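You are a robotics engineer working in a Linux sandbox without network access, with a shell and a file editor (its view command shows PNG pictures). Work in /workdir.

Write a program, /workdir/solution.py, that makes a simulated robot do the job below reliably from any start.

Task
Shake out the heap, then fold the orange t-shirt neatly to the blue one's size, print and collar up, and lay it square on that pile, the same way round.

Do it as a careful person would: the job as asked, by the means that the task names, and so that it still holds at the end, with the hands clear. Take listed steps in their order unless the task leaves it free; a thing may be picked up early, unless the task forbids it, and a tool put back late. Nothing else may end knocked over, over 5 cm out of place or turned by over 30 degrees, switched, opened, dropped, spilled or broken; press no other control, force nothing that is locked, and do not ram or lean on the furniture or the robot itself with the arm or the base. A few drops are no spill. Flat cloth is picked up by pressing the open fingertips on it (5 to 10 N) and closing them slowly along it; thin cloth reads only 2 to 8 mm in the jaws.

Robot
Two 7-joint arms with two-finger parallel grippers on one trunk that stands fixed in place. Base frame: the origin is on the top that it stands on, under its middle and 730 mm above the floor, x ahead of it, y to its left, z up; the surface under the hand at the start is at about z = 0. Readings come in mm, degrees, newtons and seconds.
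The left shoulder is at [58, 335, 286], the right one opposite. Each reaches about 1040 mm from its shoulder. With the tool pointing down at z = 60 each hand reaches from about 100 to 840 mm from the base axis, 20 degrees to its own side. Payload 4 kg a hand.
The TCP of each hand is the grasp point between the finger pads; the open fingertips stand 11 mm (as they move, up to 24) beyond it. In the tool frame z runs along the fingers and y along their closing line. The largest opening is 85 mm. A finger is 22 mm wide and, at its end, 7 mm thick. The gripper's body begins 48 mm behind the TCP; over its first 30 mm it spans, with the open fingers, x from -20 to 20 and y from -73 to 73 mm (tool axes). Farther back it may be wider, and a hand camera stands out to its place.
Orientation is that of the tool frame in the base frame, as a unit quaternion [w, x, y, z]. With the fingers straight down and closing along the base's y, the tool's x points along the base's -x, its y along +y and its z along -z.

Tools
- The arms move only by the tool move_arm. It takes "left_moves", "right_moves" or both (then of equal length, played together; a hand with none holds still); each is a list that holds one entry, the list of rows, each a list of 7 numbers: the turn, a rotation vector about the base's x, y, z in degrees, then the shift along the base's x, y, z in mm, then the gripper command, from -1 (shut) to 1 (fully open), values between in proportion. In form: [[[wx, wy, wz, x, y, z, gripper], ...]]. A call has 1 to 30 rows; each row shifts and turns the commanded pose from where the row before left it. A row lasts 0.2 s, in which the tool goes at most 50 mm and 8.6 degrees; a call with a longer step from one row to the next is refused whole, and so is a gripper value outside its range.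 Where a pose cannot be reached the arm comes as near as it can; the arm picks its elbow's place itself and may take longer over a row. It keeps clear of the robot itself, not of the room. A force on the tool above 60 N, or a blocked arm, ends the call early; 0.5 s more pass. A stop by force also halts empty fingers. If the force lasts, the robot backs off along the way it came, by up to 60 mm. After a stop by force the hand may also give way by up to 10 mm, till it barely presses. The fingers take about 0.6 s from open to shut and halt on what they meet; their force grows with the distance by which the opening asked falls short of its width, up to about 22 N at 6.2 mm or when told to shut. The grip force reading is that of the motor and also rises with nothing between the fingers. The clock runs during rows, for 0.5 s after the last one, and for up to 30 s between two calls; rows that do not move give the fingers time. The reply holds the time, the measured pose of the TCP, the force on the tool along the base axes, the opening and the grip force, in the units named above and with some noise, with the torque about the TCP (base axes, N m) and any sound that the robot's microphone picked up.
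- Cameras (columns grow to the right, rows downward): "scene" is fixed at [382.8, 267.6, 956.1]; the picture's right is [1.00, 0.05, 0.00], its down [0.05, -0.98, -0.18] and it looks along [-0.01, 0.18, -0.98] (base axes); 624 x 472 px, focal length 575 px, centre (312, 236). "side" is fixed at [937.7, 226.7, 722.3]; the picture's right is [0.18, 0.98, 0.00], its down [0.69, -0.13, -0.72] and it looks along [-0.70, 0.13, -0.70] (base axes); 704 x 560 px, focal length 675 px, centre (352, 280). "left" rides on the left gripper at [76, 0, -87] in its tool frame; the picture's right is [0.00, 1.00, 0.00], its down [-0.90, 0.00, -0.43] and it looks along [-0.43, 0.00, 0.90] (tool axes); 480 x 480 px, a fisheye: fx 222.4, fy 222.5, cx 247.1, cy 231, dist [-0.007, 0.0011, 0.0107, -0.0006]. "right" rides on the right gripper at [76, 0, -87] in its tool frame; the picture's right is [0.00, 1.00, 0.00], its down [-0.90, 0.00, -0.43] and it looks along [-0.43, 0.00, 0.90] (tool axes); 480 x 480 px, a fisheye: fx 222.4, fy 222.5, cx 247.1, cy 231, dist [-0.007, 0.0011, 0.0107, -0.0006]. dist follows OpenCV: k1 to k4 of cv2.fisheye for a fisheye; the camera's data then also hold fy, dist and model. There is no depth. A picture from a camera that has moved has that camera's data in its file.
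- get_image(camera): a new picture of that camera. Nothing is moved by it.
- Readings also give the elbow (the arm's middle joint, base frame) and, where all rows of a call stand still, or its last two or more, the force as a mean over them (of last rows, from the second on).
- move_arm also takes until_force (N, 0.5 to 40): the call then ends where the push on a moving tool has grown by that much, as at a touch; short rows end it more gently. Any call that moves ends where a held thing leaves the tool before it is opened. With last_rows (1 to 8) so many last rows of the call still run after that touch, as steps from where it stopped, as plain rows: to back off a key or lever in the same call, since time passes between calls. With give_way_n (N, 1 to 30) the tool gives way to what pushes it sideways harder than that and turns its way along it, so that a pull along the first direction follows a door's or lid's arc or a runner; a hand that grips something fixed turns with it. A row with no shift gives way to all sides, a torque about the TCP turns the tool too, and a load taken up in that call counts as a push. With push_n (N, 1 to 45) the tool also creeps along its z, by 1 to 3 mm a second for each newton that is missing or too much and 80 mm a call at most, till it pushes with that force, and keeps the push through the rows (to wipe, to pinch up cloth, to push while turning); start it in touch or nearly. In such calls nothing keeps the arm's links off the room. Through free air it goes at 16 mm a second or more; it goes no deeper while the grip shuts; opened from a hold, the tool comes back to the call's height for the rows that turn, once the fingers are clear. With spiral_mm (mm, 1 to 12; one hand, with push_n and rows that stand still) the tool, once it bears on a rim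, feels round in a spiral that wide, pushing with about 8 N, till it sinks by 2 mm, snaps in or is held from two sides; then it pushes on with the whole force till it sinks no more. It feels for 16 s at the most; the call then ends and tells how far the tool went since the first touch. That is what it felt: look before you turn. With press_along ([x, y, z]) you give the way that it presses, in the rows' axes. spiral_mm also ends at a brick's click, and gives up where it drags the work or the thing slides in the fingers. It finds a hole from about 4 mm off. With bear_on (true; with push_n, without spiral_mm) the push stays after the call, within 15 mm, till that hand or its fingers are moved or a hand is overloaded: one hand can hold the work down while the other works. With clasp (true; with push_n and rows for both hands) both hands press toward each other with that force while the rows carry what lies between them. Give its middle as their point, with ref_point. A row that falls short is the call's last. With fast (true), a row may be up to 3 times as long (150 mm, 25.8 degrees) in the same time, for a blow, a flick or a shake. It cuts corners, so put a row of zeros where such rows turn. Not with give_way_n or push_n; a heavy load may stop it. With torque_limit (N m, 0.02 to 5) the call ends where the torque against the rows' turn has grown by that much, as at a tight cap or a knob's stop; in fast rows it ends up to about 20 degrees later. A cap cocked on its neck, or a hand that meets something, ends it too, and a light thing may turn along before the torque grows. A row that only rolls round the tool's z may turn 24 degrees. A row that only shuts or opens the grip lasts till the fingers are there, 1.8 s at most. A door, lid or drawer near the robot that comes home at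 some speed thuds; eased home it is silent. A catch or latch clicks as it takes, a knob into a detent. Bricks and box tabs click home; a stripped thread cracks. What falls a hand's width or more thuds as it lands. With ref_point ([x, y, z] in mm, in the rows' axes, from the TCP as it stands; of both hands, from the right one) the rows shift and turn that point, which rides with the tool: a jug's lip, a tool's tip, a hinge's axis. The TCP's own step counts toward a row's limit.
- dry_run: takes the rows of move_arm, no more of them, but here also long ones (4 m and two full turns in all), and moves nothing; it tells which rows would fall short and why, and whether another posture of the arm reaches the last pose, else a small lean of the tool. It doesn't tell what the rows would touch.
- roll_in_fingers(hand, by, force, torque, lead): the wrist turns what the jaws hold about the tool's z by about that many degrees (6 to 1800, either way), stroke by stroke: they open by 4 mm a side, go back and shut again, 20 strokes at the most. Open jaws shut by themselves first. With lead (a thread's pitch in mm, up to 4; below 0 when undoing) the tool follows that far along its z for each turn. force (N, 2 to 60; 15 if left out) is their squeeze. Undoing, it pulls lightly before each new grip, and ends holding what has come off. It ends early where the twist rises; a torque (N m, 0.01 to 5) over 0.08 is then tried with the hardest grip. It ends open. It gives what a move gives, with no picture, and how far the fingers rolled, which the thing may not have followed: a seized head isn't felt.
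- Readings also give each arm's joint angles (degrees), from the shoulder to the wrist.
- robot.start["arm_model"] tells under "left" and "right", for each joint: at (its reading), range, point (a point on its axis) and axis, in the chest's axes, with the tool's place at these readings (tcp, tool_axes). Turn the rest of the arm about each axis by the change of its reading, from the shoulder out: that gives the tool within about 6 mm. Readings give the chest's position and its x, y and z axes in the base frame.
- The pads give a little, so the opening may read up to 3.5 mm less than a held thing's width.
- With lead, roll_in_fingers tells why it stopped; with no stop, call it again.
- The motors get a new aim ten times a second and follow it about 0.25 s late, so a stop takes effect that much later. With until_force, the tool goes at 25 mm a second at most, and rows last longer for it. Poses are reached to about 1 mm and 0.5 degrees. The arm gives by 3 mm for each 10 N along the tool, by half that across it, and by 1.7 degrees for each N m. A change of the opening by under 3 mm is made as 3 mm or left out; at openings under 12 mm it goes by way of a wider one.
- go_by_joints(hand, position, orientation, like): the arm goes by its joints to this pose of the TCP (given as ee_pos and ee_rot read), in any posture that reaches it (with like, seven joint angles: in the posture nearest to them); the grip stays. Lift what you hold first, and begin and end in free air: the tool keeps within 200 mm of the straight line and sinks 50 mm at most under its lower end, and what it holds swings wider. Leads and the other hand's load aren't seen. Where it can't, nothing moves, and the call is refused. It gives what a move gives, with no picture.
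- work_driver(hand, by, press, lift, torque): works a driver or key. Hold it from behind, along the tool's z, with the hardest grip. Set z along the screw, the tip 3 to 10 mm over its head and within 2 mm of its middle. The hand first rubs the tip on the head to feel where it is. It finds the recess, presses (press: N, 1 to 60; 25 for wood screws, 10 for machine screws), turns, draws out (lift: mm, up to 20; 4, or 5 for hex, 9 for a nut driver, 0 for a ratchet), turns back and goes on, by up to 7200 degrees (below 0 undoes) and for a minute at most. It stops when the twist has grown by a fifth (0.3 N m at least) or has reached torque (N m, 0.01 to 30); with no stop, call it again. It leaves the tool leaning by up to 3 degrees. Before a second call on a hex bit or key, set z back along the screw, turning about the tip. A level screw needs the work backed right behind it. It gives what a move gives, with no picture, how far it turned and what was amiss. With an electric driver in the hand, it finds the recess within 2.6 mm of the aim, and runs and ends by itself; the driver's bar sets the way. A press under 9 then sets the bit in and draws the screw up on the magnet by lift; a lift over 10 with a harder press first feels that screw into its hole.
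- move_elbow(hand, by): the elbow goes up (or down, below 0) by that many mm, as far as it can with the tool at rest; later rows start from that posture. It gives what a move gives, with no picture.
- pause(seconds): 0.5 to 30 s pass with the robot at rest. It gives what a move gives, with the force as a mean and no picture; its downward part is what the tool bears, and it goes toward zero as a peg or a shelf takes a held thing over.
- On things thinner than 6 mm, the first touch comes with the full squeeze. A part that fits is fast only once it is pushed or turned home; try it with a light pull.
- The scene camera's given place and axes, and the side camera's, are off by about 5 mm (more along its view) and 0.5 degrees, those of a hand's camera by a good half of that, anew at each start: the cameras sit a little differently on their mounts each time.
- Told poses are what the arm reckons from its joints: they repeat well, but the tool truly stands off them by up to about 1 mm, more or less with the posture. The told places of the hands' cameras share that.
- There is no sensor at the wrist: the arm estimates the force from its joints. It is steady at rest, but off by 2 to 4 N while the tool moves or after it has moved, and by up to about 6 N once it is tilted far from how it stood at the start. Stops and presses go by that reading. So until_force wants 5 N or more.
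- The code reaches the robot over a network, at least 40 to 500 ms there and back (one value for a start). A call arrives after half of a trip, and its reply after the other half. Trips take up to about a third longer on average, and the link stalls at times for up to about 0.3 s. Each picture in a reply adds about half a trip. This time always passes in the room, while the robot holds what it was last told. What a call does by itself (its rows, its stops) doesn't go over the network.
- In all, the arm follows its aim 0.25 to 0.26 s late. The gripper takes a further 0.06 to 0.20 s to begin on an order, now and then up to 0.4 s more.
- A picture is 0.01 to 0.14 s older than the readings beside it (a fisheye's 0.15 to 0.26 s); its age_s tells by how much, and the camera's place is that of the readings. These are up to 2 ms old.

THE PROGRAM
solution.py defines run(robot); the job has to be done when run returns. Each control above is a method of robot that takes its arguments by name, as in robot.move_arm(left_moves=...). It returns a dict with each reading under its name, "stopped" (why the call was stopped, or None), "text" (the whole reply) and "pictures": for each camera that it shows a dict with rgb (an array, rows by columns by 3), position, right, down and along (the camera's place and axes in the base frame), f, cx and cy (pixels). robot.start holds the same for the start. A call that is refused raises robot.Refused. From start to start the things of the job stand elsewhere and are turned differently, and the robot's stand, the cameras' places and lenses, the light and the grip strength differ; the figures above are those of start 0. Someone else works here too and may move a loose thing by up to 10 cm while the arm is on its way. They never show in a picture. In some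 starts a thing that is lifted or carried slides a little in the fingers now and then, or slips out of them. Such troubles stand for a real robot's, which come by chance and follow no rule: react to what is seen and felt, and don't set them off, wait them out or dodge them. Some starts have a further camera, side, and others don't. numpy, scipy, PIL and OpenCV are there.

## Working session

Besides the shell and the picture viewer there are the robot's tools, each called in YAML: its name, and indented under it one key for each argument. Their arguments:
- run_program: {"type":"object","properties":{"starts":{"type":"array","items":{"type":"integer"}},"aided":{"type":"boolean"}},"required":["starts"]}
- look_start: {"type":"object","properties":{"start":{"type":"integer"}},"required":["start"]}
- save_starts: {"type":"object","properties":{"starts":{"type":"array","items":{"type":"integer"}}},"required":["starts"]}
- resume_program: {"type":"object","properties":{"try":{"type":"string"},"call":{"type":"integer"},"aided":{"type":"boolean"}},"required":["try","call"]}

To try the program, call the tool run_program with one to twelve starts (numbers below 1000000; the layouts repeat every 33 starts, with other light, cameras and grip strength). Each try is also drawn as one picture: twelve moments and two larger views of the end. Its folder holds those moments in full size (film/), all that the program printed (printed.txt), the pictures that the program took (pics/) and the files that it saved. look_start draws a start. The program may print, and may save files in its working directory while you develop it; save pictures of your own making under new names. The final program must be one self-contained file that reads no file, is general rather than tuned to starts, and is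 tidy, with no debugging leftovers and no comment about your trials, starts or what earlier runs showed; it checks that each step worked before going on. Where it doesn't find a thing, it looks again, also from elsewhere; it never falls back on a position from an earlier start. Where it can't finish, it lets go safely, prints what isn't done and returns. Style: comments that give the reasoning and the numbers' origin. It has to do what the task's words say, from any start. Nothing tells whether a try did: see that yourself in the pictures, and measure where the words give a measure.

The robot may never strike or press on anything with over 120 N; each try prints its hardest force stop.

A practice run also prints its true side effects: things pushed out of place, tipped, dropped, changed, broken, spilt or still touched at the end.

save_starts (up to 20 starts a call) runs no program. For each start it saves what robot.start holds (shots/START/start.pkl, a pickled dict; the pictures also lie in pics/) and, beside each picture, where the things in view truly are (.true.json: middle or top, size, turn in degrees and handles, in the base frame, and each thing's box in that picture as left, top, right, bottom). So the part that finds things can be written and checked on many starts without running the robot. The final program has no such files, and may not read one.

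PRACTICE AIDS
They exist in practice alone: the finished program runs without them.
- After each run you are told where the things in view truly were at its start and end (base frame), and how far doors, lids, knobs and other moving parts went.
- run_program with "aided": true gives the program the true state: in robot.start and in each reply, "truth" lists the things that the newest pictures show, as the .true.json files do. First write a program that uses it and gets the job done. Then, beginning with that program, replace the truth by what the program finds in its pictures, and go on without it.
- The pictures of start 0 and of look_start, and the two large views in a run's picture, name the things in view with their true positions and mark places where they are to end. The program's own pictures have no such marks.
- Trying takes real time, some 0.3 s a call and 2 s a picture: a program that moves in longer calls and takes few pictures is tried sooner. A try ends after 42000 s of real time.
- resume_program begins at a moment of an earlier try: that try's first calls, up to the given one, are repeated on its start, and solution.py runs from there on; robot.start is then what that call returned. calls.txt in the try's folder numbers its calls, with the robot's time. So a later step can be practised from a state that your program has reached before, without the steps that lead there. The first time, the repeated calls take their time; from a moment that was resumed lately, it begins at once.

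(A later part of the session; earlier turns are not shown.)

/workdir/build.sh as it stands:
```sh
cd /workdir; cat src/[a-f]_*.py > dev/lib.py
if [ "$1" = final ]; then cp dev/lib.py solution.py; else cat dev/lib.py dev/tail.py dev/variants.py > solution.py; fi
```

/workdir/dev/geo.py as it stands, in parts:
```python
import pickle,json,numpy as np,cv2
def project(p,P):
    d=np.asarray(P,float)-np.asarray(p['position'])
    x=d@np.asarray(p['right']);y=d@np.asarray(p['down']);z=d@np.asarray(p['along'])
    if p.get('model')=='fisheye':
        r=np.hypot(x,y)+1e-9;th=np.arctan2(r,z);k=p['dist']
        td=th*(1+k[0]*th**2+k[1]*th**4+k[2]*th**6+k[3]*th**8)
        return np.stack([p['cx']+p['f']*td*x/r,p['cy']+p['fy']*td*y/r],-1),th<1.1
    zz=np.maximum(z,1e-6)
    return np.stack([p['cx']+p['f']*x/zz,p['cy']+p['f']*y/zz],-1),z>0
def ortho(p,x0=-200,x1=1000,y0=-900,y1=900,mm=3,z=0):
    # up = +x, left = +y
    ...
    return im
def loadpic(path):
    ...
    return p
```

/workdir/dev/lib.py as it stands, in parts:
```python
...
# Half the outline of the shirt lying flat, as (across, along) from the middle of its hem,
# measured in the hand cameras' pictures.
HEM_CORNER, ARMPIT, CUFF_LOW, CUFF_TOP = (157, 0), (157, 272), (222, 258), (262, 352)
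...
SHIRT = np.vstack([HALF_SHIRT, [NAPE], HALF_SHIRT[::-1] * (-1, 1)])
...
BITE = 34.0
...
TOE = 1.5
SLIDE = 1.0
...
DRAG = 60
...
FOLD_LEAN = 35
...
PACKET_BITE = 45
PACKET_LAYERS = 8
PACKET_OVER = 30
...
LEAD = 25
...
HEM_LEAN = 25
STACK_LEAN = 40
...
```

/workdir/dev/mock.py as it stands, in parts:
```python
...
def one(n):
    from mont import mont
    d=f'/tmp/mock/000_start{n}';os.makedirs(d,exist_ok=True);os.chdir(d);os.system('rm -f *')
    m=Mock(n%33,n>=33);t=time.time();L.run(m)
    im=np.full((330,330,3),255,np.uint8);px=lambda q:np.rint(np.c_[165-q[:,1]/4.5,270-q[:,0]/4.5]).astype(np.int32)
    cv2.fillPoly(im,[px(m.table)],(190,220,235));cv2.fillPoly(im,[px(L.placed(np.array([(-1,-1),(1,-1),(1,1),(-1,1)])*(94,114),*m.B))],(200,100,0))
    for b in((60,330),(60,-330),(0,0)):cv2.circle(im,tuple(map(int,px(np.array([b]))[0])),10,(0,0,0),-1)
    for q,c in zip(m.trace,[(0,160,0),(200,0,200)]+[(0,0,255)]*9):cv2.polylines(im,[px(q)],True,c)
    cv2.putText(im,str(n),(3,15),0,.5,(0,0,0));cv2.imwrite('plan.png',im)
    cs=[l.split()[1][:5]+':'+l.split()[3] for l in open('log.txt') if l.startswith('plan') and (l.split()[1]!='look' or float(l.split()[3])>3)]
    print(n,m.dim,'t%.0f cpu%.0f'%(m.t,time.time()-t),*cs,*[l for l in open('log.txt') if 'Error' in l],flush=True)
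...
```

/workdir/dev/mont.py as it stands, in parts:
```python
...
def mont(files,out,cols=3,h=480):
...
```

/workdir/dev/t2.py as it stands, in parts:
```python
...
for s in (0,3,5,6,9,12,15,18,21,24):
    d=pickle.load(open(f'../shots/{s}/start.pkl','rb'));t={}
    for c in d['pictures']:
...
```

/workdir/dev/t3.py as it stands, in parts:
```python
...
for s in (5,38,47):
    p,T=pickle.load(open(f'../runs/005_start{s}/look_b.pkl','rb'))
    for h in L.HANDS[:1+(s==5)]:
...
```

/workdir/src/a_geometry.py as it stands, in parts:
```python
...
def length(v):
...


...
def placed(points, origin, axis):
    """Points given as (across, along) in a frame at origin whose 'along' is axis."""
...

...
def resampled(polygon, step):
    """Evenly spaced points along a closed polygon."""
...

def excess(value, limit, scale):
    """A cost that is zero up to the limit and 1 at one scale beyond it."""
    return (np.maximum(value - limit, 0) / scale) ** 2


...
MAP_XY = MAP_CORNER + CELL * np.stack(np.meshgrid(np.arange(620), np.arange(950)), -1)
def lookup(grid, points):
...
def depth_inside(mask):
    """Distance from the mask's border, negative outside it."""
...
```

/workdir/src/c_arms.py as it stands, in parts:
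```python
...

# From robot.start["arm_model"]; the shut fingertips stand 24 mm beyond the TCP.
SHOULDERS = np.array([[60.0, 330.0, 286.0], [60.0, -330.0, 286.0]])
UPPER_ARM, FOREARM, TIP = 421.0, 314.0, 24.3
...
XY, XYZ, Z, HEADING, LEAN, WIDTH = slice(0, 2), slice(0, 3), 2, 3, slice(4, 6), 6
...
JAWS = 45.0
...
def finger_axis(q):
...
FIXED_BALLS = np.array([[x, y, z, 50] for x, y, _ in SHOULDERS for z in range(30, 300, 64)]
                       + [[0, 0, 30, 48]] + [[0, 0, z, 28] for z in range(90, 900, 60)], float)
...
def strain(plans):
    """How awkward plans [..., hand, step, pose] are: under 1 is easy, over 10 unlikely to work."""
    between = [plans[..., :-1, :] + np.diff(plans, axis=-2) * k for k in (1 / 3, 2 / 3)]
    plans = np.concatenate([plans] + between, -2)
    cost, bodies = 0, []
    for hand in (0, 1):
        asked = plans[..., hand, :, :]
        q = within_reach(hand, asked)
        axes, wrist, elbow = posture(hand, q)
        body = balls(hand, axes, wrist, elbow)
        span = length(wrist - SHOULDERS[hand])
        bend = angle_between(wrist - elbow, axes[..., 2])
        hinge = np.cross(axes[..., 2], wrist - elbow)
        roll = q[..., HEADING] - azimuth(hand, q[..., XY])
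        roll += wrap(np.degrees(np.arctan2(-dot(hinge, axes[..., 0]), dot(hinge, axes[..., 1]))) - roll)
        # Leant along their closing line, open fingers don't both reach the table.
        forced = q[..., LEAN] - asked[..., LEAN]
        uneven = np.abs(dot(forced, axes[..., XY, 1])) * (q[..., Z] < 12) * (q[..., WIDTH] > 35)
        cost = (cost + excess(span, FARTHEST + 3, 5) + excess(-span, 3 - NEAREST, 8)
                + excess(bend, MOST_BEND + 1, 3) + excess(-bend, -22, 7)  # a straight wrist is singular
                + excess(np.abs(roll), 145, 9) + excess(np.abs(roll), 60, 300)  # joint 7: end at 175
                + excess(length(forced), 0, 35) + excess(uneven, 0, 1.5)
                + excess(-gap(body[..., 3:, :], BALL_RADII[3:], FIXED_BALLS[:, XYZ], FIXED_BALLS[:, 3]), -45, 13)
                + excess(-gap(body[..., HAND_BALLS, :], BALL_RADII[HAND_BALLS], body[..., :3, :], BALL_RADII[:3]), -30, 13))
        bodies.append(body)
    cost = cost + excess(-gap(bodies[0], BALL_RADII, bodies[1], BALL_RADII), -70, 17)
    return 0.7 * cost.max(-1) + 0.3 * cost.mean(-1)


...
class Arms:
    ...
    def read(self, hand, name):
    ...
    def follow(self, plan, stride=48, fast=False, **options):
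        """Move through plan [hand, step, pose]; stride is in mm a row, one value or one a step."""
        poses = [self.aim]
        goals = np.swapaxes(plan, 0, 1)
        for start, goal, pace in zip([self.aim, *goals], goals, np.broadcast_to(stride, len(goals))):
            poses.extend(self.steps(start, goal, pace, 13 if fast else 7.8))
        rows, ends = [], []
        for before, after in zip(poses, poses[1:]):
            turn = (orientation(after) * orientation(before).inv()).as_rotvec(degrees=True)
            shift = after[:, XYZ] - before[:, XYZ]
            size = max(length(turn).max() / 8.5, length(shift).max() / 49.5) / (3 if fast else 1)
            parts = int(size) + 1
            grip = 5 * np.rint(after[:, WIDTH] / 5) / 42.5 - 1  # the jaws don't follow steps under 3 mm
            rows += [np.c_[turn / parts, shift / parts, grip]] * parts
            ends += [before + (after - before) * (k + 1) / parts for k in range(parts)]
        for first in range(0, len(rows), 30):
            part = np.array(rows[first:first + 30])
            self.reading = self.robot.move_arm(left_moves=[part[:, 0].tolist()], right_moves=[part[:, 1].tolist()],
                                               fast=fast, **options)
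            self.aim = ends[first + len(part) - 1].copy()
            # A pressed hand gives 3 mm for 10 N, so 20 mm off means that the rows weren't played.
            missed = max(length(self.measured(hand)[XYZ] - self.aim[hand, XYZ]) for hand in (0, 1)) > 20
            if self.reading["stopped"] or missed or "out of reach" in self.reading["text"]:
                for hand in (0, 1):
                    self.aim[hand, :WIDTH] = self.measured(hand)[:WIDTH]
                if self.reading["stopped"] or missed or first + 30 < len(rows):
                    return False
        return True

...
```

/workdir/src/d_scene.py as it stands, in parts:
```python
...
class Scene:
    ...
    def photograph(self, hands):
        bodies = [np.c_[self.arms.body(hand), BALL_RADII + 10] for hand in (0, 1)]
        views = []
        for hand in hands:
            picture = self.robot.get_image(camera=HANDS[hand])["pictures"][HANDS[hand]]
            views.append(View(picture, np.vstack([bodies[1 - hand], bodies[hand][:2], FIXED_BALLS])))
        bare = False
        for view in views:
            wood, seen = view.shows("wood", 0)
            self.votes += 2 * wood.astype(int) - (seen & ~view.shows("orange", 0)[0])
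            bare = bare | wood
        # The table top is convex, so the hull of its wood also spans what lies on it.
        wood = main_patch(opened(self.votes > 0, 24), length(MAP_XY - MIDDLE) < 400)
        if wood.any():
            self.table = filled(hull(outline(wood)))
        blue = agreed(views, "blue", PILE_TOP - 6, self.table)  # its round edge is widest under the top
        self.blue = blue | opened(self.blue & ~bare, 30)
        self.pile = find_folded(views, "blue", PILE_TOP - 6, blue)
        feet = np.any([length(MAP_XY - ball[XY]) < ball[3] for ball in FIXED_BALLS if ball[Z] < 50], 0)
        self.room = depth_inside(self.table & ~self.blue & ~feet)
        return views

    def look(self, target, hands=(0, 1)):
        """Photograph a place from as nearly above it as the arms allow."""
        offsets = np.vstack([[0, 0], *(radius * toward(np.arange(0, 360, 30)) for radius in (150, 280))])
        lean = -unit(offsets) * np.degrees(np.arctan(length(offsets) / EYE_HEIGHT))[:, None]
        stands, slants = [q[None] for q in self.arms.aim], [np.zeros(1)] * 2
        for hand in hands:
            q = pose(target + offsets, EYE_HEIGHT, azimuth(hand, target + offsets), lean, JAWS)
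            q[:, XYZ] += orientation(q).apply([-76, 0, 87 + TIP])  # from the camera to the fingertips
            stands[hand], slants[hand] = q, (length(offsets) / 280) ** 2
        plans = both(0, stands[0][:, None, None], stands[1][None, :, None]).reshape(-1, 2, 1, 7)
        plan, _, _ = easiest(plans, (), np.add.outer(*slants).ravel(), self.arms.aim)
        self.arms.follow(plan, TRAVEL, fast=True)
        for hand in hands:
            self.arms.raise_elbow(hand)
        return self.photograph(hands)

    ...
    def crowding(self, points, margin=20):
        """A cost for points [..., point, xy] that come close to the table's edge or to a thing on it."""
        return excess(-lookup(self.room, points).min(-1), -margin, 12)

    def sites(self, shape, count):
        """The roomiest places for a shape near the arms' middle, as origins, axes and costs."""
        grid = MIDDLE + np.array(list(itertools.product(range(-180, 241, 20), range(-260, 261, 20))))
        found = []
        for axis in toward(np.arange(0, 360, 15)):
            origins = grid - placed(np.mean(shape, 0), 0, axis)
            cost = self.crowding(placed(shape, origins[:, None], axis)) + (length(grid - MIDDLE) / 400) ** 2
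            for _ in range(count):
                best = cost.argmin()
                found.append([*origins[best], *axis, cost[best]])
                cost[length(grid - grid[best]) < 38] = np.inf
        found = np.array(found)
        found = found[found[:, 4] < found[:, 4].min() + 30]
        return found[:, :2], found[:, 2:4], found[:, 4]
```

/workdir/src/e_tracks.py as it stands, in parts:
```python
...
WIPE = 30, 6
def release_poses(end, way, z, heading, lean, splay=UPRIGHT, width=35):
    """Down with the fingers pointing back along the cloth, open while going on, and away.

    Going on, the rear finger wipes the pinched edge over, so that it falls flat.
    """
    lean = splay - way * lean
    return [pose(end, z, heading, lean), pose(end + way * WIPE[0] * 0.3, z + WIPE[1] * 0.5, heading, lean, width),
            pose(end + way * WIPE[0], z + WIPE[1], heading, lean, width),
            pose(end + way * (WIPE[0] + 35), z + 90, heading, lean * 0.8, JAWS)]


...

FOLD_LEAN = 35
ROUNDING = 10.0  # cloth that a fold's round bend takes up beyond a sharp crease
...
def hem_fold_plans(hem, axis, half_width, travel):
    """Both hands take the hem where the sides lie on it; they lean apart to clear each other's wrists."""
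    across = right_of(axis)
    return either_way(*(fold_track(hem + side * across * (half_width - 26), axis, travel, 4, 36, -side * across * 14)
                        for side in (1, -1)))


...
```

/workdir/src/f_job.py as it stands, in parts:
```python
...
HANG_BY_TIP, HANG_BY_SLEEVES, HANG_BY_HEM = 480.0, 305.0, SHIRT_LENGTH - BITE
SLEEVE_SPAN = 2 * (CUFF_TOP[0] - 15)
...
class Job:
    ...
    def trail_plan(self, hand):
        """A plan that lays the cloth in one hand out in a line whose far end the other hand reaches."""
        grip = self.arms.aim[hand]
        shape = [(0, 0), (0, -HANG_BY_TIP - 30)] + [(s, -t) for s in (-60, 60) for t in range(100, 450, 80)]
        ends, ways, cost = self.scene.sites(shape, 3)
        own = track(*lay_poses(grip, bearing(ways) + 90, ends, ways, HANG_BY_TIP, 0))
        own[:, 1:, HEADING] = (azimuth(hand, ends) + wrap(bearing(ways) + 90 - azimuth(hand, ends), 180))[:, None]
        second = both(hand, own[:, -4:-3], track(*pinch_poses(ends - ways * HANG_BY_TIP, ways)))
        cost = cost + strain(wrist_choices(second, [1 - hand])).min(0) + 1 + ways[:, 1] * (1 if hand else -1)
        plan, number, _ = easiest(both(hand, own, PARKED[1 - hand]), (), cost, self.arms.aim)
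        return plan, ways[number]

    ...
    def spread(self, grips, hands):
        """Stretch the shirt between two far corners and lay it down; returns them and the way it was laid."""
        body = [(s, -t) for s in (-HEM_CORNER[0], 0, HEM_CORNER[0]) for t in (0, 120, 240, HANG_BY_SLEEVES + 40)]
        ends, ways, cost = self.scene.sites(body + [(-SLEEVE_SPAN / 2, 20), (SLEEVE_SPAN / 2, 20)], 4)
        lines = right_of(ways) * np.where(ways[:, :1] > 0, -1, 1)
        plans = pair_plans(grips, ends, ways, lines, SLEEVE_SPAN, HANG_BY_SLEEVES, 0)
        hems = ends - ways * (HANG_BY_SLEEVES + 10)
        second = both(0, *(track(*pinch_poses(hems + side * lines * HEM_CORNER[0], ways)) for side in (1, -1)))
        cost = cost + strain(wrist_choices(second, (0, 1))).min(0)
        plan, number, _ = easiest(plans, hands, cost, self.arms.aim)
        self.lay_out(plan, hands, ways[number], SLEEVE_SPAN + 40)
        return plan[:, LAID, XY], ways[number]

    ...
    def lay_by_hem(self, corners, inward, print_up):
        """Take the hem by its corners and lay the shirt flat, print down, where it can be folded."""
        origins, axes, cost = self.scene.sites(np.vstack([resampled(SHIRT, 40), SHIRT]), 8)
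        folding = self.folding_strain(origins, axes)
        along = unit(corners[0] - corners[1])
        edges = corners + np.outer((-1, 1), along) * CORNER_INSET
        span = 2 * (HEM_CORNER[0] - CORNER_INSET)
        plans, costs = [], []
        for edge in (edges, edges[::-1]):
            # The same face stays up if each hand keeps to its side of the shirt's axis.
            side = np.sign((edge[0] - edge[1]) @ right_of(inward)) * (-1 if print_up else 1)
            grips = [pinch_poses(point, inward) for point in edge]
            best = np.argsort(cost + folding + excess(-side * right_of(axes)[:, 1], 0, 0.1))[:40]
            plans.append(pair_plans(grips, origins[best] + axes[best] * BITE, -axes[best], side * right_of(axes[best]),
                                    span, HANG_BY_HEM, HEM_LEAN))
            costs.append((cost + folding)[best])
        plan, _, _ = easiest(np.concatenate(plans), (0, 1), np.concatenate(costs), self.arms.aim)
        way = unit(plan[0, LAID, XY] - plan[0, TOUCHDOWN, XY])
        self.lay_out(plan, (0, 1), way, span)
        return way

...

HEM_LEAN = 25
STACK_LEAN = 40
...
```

```bash
cd /workdir; cat > dev/ed.py <<'E'
def ed(p,*pairs):
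    p='/workdir/'+p;s=open(p).read()
    for a,b in zip(pairs[::2],pairs[1::2]):
        if isinstance(a,tuple):
            i=s.index(a[0]);j=s.index(a[1],i) if a[1] else len(s);s=s[:i]+b+s[j:]
        else:
            assert a in s,a;s=s.replace(a,b)
    open(p,'w').write(s)
E
cd dev; python - <<'E'
from ed import ed
ed('src/a_geometry.py','''def excess(''','''def covering(polygon, step=50):
    """Points on and in a polygon."""
    polygon = np.asarray(polygon, np.float32)
    grid = itertools.product(*(np.arange(low, high, step, dtype=float) for low, high in zip(polygon.min(0), polygon.max(0))))
    return np.vstack([polygon, resampled(polygon, step), *(p for p in grid if cv2.pointPolygonTest(polygon, p, False) > 0)])


def excess(''')
ed('src/c_arms.py','excess(-bend, -22, 7)','excess(-bend, -22, 14)')
ed('src/d_scene.py',('        feet = np.any','        return views'),'''        # Cloth may lap over the table's edge or the pile a little, but never over the robot's columns.
        columns = np.min([length(MAP_XY - ball[XY]) - ball[3] for ball in FIXED_BALLS if ball[Z] < 50], 0)
        self.room = np.minimum(depth_inside(self.table & ~self.blue), 4 * (columns - 20))
''','excess(-lookup(self.room, points).min(-1), -margin, 12)','excess(margin - lookup(self.room, points), 0, 8).max(-1)',
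'def sites(self, shape, count):','def sites(self, shape, count, margin=20):',
'self.crowding(placed(shape, origins[:, None], axis))','self.crowding(placed(shape, origins[:, None], axis), margin)',
'range(-180, 241, 20), range(-260, 261, 20)','range(-180, 241, 15), range(-270, 271, 15)','< 38]','< 28]')
ed('src/e_tracks.py','FOLD_LEAN = 35','FOLD_LEAN = 0','(half_width - 26)','(half_width - 20)','lean * 0.8, JAWS','lean, JAWS','(WIPE[0] + 35)','(WIPE[0] + 20)')
ed('src/f_job.py',('        body = [(s, -t)','        lines = right_of'),'''        top = SLEEVE_SPAN / 2
        shape = covering([(top, 20), (ARMPIT[0], -80), (HEM_CORNER[0], -HANG_BY_SLEEVES - 30),
                          (-HEM_CORNER[0], -HANG_BY_SLEEVES - 30), (-ARMPIT[0], -80), (-top, 20)])
        ends, ways, cost = self.scene.sites(shape, 6, np.where(shape[:, 1] < -200, 15, -40))  # only the hem matters
''','shape = [(0, 0), (0, -HANG_BY_TIP - 30)] + [(s, -t) for s in (-60, 60) for t in range(100, 450, 80)]','shape = covering([(0, 0), (70, -300), (0, -HANG_BY_TIP - 30), (-70, -300)])',
'np.vstack([resampled(SHIRT, 40), SHIRT]), 8','covering(SHIRT), 12','HEM_LEAN = 25','HEM_LEAN = 0')
ed('dev/mock.py',"(l.split()[1]!='look' or float(l.split()[3])>3)","(l.split()[1][:4] not in('look','trai') or float(l.split()[3])>5)")
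E
sh ../build.sh; export OMP_NUM_THREADS=1; python mock.py "[k+j for j in (0,33) for k in (0,1,3,4,5,6,7,8,10,12,14,15,20,24,28,29,30,32)]" | sort -n
```

```text
0 (45, -339, 466, 760) t156 cpu12 sprea:0.2 lay_b:6.1 make_:2.0 make_:0.1 make_:1.1 stack:0.2
Starting over: a move ended early (out of reach).
Starting over: a move ended early (out of reach).
Starting over: a move ended early (out of reach).
Starting over: a move ended early (out of reach).
1 (45, -435, 360, 858) t165 cpu11 sprea:0.5 lay_b:45.7 make_:0.1 make_:1.3 make_:3.1 stack:0.1
3 (45, -282, 516, 864) t164 cpu11 sprea:0.1 lay_b:2.7 make_:0.0 make_:0.0 make_:1.2 stack:0.0
4 (45, -436, 369, 803) t158 cpu10 sprea:0.5 lay_b:38.5 make_:0.0 make_:1.9 make_:2.9 stack:0.0
5 (0, -394, 426, 812) t157 cpu11 look:8.8 sprea:0.2 lay_b:34.5 make_:21.8 make_:32.1 make_:1.3 stack:0.5
6 (-45, -432, 364, 875) t155 cpu10 sprea:2.5 lay_b:49.5 make_:9.1 make_:0.4 make_:12.9 stack:0.4
7 (0, -388, 416, 614) t155 cpu10 sprea:0.3 lay_b:39.8 make_:5.6 make_:0.3 make_:2.5 stack:0.0
8 (-45, -486, 319, 861) t159 cpu11 sprea:0.2 lay_b:11.3 make_:0.8 make_:0.0 make_:4.1 stack:0.5
10 (-45, -387, 414, 719) t156 cpu9 sprea:13.4 lay_b:150.3 look:31.9 make_:3.6 make_:45.8 look:11.1 make_:43.8 look:24.1 stack:0.6
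12 (45, -441, 362, 762) t158 cpu11 sprea:0.5 lay_b:45.2 make_:0.1 make_:1.6 make_:3.0 stack:0.0
14 (0, -386, 422, 714) t155 cpu11 look:10.9 sprea:0.2 lay_b:15.3 make_:0.3 make_:0.2 make_:5.2 stack:0.4
15 (-45, -436, 363, 756) t158 cpu10 sprea:3.4 lay_b:65.2 look:30.7 make_:16.3 make_:0.1 make_:4.0 stack:0.3
20 (0, -384, 428, 612) t155 cpu10 look:7.8 sprea:0.3 lay_b:36.5 make_:1.5 make_:5.5 make_:2.9 stack:0.1
24 (-45, -335, 468, 810) t122 cpu6 sprea:14.8 sprea:0.1 sprea:14.8 trail:16.3
28 (45, -436, 366, 753) t163 cpu10 sprea:0.5 lay_b:43.0 make_:0.1 make_:1.4 make_:2.8 stack:1.1
29 (45, -292, 513, 712) t156 cpu11 sprea:0.1 lay_b:3.3 make_:0.0 make_:0.0 make_:1.8 stack:0.0
30 (45, -336, 472, 709) t156 cpu11 sprea:0.2 lay_b:5.9 make_:2.0 make_:0.1 make_:0.9 stack:5.8
32 (0, -396, 412, 708) t157 cpu11 look:6.4 sprea:0.2 lay_b:31.2 make_:0.1 make_:17.7 make_:2.6 stack:0.3
33 (45, -339, 466, 760) t156 cpu11 sprea:0.2 lay_b:18.5 make_:0.0 make_:1.5 make_:1.8 stack:0.3
34 (45, -435, 360, 858) t155 cpu12 sprea:0.5 lay_b:11.3 make_:0.0 make_:0.3 make_:4.5 stack:0.1
36 (45, -282, 516, 864) t156 cpu11 sprea:0.1 lay_b:6.5 make_:0.0 make_:0.8 make_:1.8 stack:0.0
37 (45, -436, 369, 803) t155 cpu11 sprea:0.5 lay_b:19.6 make_:0.0 make_:0.2 make_:4.1 stack:0.0
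38 (0, -394, 426, 812) t152 cpu11 look:8.8 sprea:0.2 lay_b:9.5 make_:0.3 make_:0.1 make_:6.8 stack:0.5
39 (-45, -432, 364, 875) t157 cpu12 sprea:2.5 lay_b:11.6 make_:0.2 make_:0.1 make_:4.7 stack:0.4
40 (0, -388, 416, 614) t153 cpu11 sprea:0.3 lay_b:27.4 make_:3.3 make_:0.5 make_:21.4 stack:0.1
41 (-45, -486, 319, 861) t159 cpu12 sprea:0.2 lay_b:23.5 make_:3.9 make_:4.2 make_:4.4 stack:0.5
43 (-45, -387, 414, 719) t158 cpu10 sprea:13.4 lay_b:155.9 make_:0.5 make_:56.3 make_:45.4 stack:1.1
45 (45, -441, 362, 762) t153 cpu10 sprea:0.5 lay_b:12.2 make_:0.0 make_:0.3 make_:4.8 stack:0.0
47 (0, -386, 422, 714) t152 cpu12 look:10.9 sprea:0.2 lay_b:6.1 make_:0.1 make_:0.2 make_:3.9 stack:0.4
48 (-45, -436, 363, 756) t157 cpu9 sprea:3.4 lay_b:33.1 make_:3.9 make_:0.0 make_:4.2 stack:0.3
53 (0, -384, 428, 612) t151 cpu10 look:7.8 sprea:0.3 lay_b:27.0 make_:1.5 make_:0.7 make_:19.7 stack:0.1
57 (-45, -335, 468, 810) t229 cpu13 sprea:14.8 sprea:0.1 sprea:14.0 sprea:13.1 sprea:82.5 sprea:70.9 look:54.8 make_:25.6 make_:15.9 make_:30.4 stack:1.3
61 (45, -436, 366, 753) t155 cpu11 sprea:0.5 lay_b:11.4 make_:0.0 make_:0.3 make_:3.3 stack:0.5
62 (45, -292, 513, 712) t154 cpu11 sprea:0.1 lay_b:13.5 make_:2.2 make_:0.0 make_:6.9 stack:0.0
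63 (45, -336, 472, 709) t156 cpu11 sprea:0.2 lay_b:6.8 make_:0.0 make_:0.8 make_:3.1 stack:5.7
65 (0, -396, 412, 708) t152 cpu10 look:6.4 sprea:0.2 lay_b:19.8 make_:1.4 make_:0.1 make_:7.6 stack:0.1
```

View /workdir/dev/m.png

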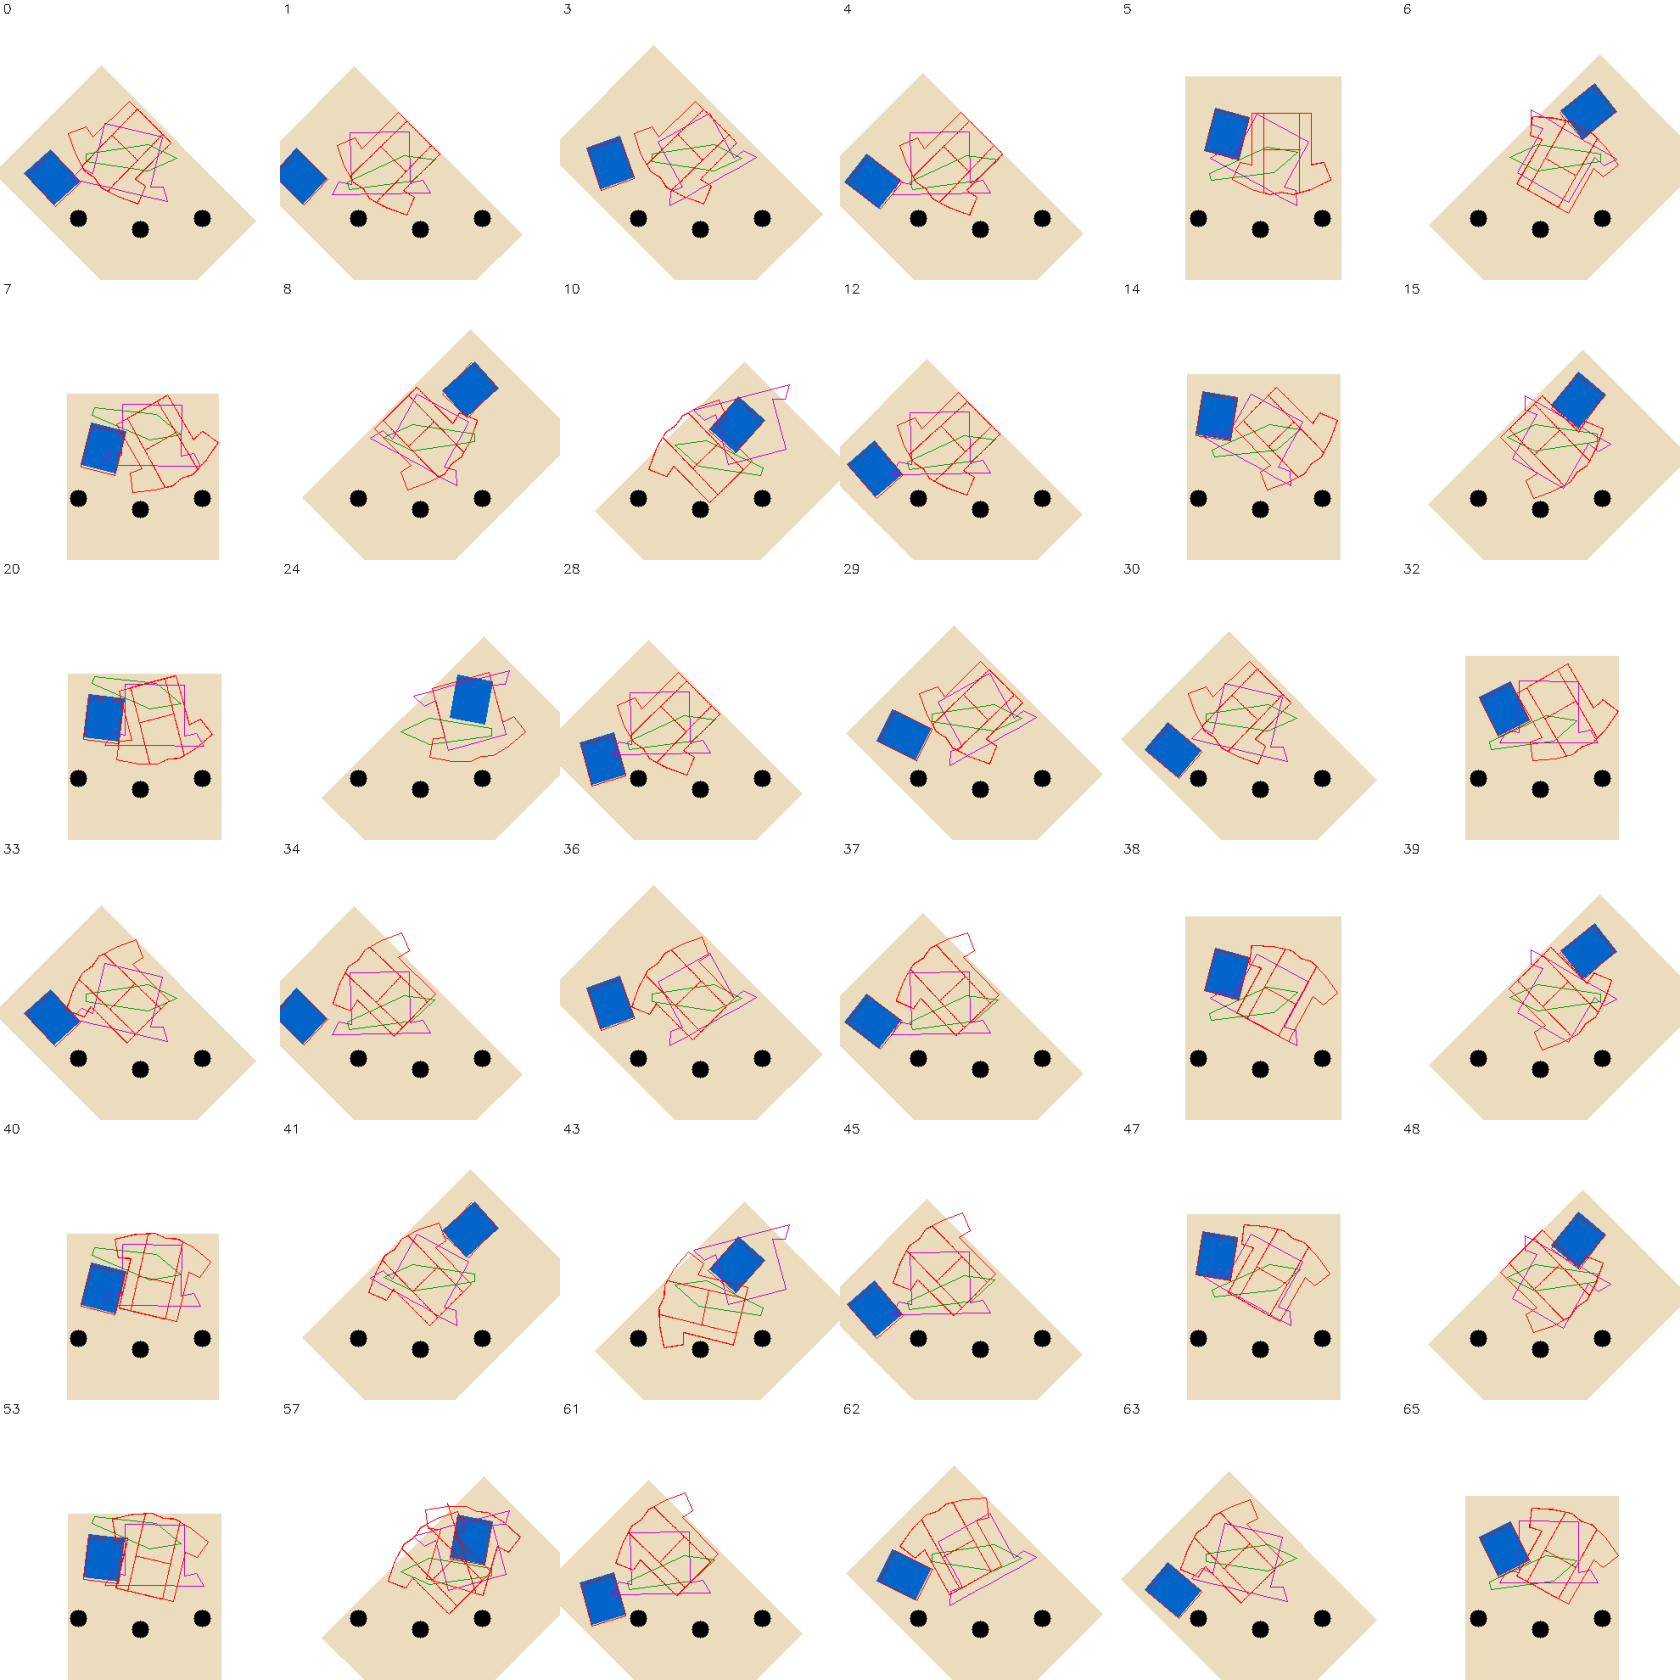

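```bash
cd /workdir/dev; python - <<'E'
from ed import ed
ed('src/c_arms.py','shift = after[:, XYZ] - before[:, XYZ]','shift = (after - before)[:, XYZ] - TIP * (finger_axis(after) - finger_axis(before))')
import pickle,numpy as np,cv2
from geo import *
from mont import mont
ims=[]
for s in (5,14,9):
    p,T=pickle.load(open(f'../runs/005_start{s}/look_b.pkl','rb'));im=ortho(p['left'],-1000,1000,-900,900,5)[...,::-1].copy();ims.append(im)
for s,c in ((10,'left'),(10,'scene'),(24,'left'),(24,'right'),(7,'left')):
    d=pickle.load(open(f'../shots/{s}/start.pkl','rb'));ims.append(ortho(d['pictures'][c],-1000,1000,-900,900,5)[...,::-1].copy())
for im in ims:
    for b in((60,330),(60,-330),(0,0)):cv2.circle(im,(180-b[1]//5,200-b[0]//5),9,(0,255,0),1)
mont(ims,'m.png',4,400)
print(d['arm_model']['left']['range'],d['arm_model']['right']['range'])
E
```

```text
[[-175.0, 175.0], [-126.0, 126.0], [-175.0, 175.0], [2.0, 145.0], [-175.0, 175.0], [-117.0, 117.0], [-175.0, 175.0]] [[-175.0, 175.0], [-126.0, 126.0], [-175.0, 175.0], [2.0, 145.0], [-175.0, 175.0], [-117.0, 117.0], [-175.0, 175.0]]
```

View /workdir/dev/m.png

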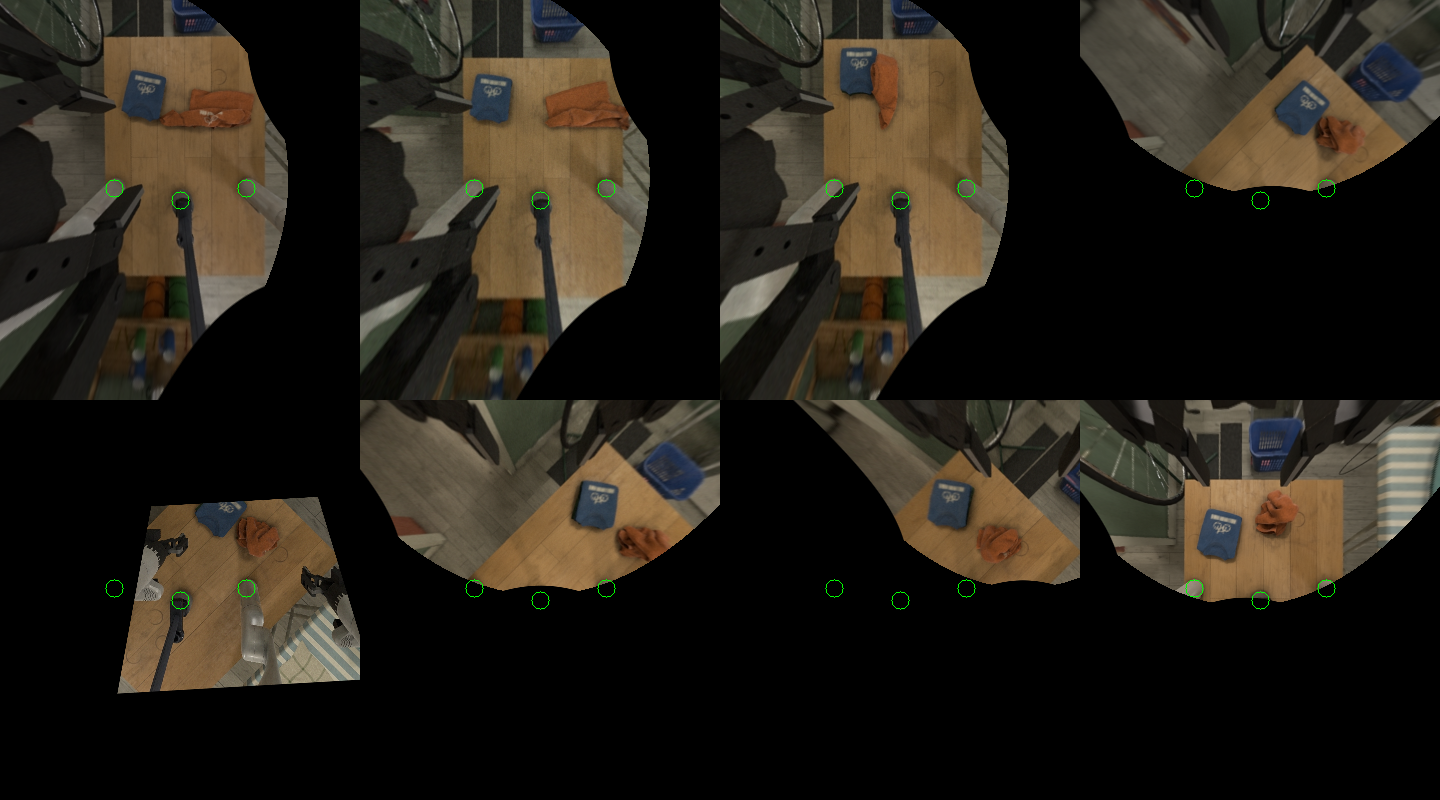

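```bash
cd /workdir; cat > dev/variants.py <<'E'
CAP=5400;SNAP=True
A=dict(FOLD_LEAN=25,HEM_LEAN=25);W=dict(WIPE=(40,-6))
VARIANTS={69:{},77:{**A},83:dict(BITE=25,STACK_LEAN=0,**W),89:dict(SLIDE=0.5,**A),95:dict(TOE=0.3,**W),97:dict(BITE=25,PACKET_BITE=35,PACKET_OVER=22,**A),
 66:dict(SLIDE=0.5,TOE=2.6,STACK_LEAN=0),68:dict(TOE=2.6,DRAG=100,**W),88:dict(BITE=25,SLIDE=0.5,PACKET_BITE=60,PACKET_OVER=40),91:dict(DRAG=100,PACKET_LAYERS=11),92:dict(TOE=0.3,BITE=25,LEAD=50),80:{**W}}
E
sh build.sh; cd dev; export OMP_NUM_THREADS=1; python mock.py "[69,77,97,1]"
```

```text
77 (45, -278, 519, 907) t156 cpu11 sprea:0.1 lay_b:23.8 look:19.9 make_:0.2 make_:0.8 make_:1.7 stack:0.2
69 (45, -282, 516, 864) t156 cpu12 sprea:0.1 lay_b:6.5 make_:0.0 make_:0.8 make_:1.7 stack:0.0
97 (45, -284, 521, 813) t158 cpu11 sprea:0.2 lay_b:6.0 make_:0.1 make_:0.1 make_:2.6 stack:0.1
1 (45, -435, 360, 858) t165 cpu11 sprea:0.5 lay_b:45.7 make_:0.1 make_:1.7 make_:2.9 stack:0.1
```

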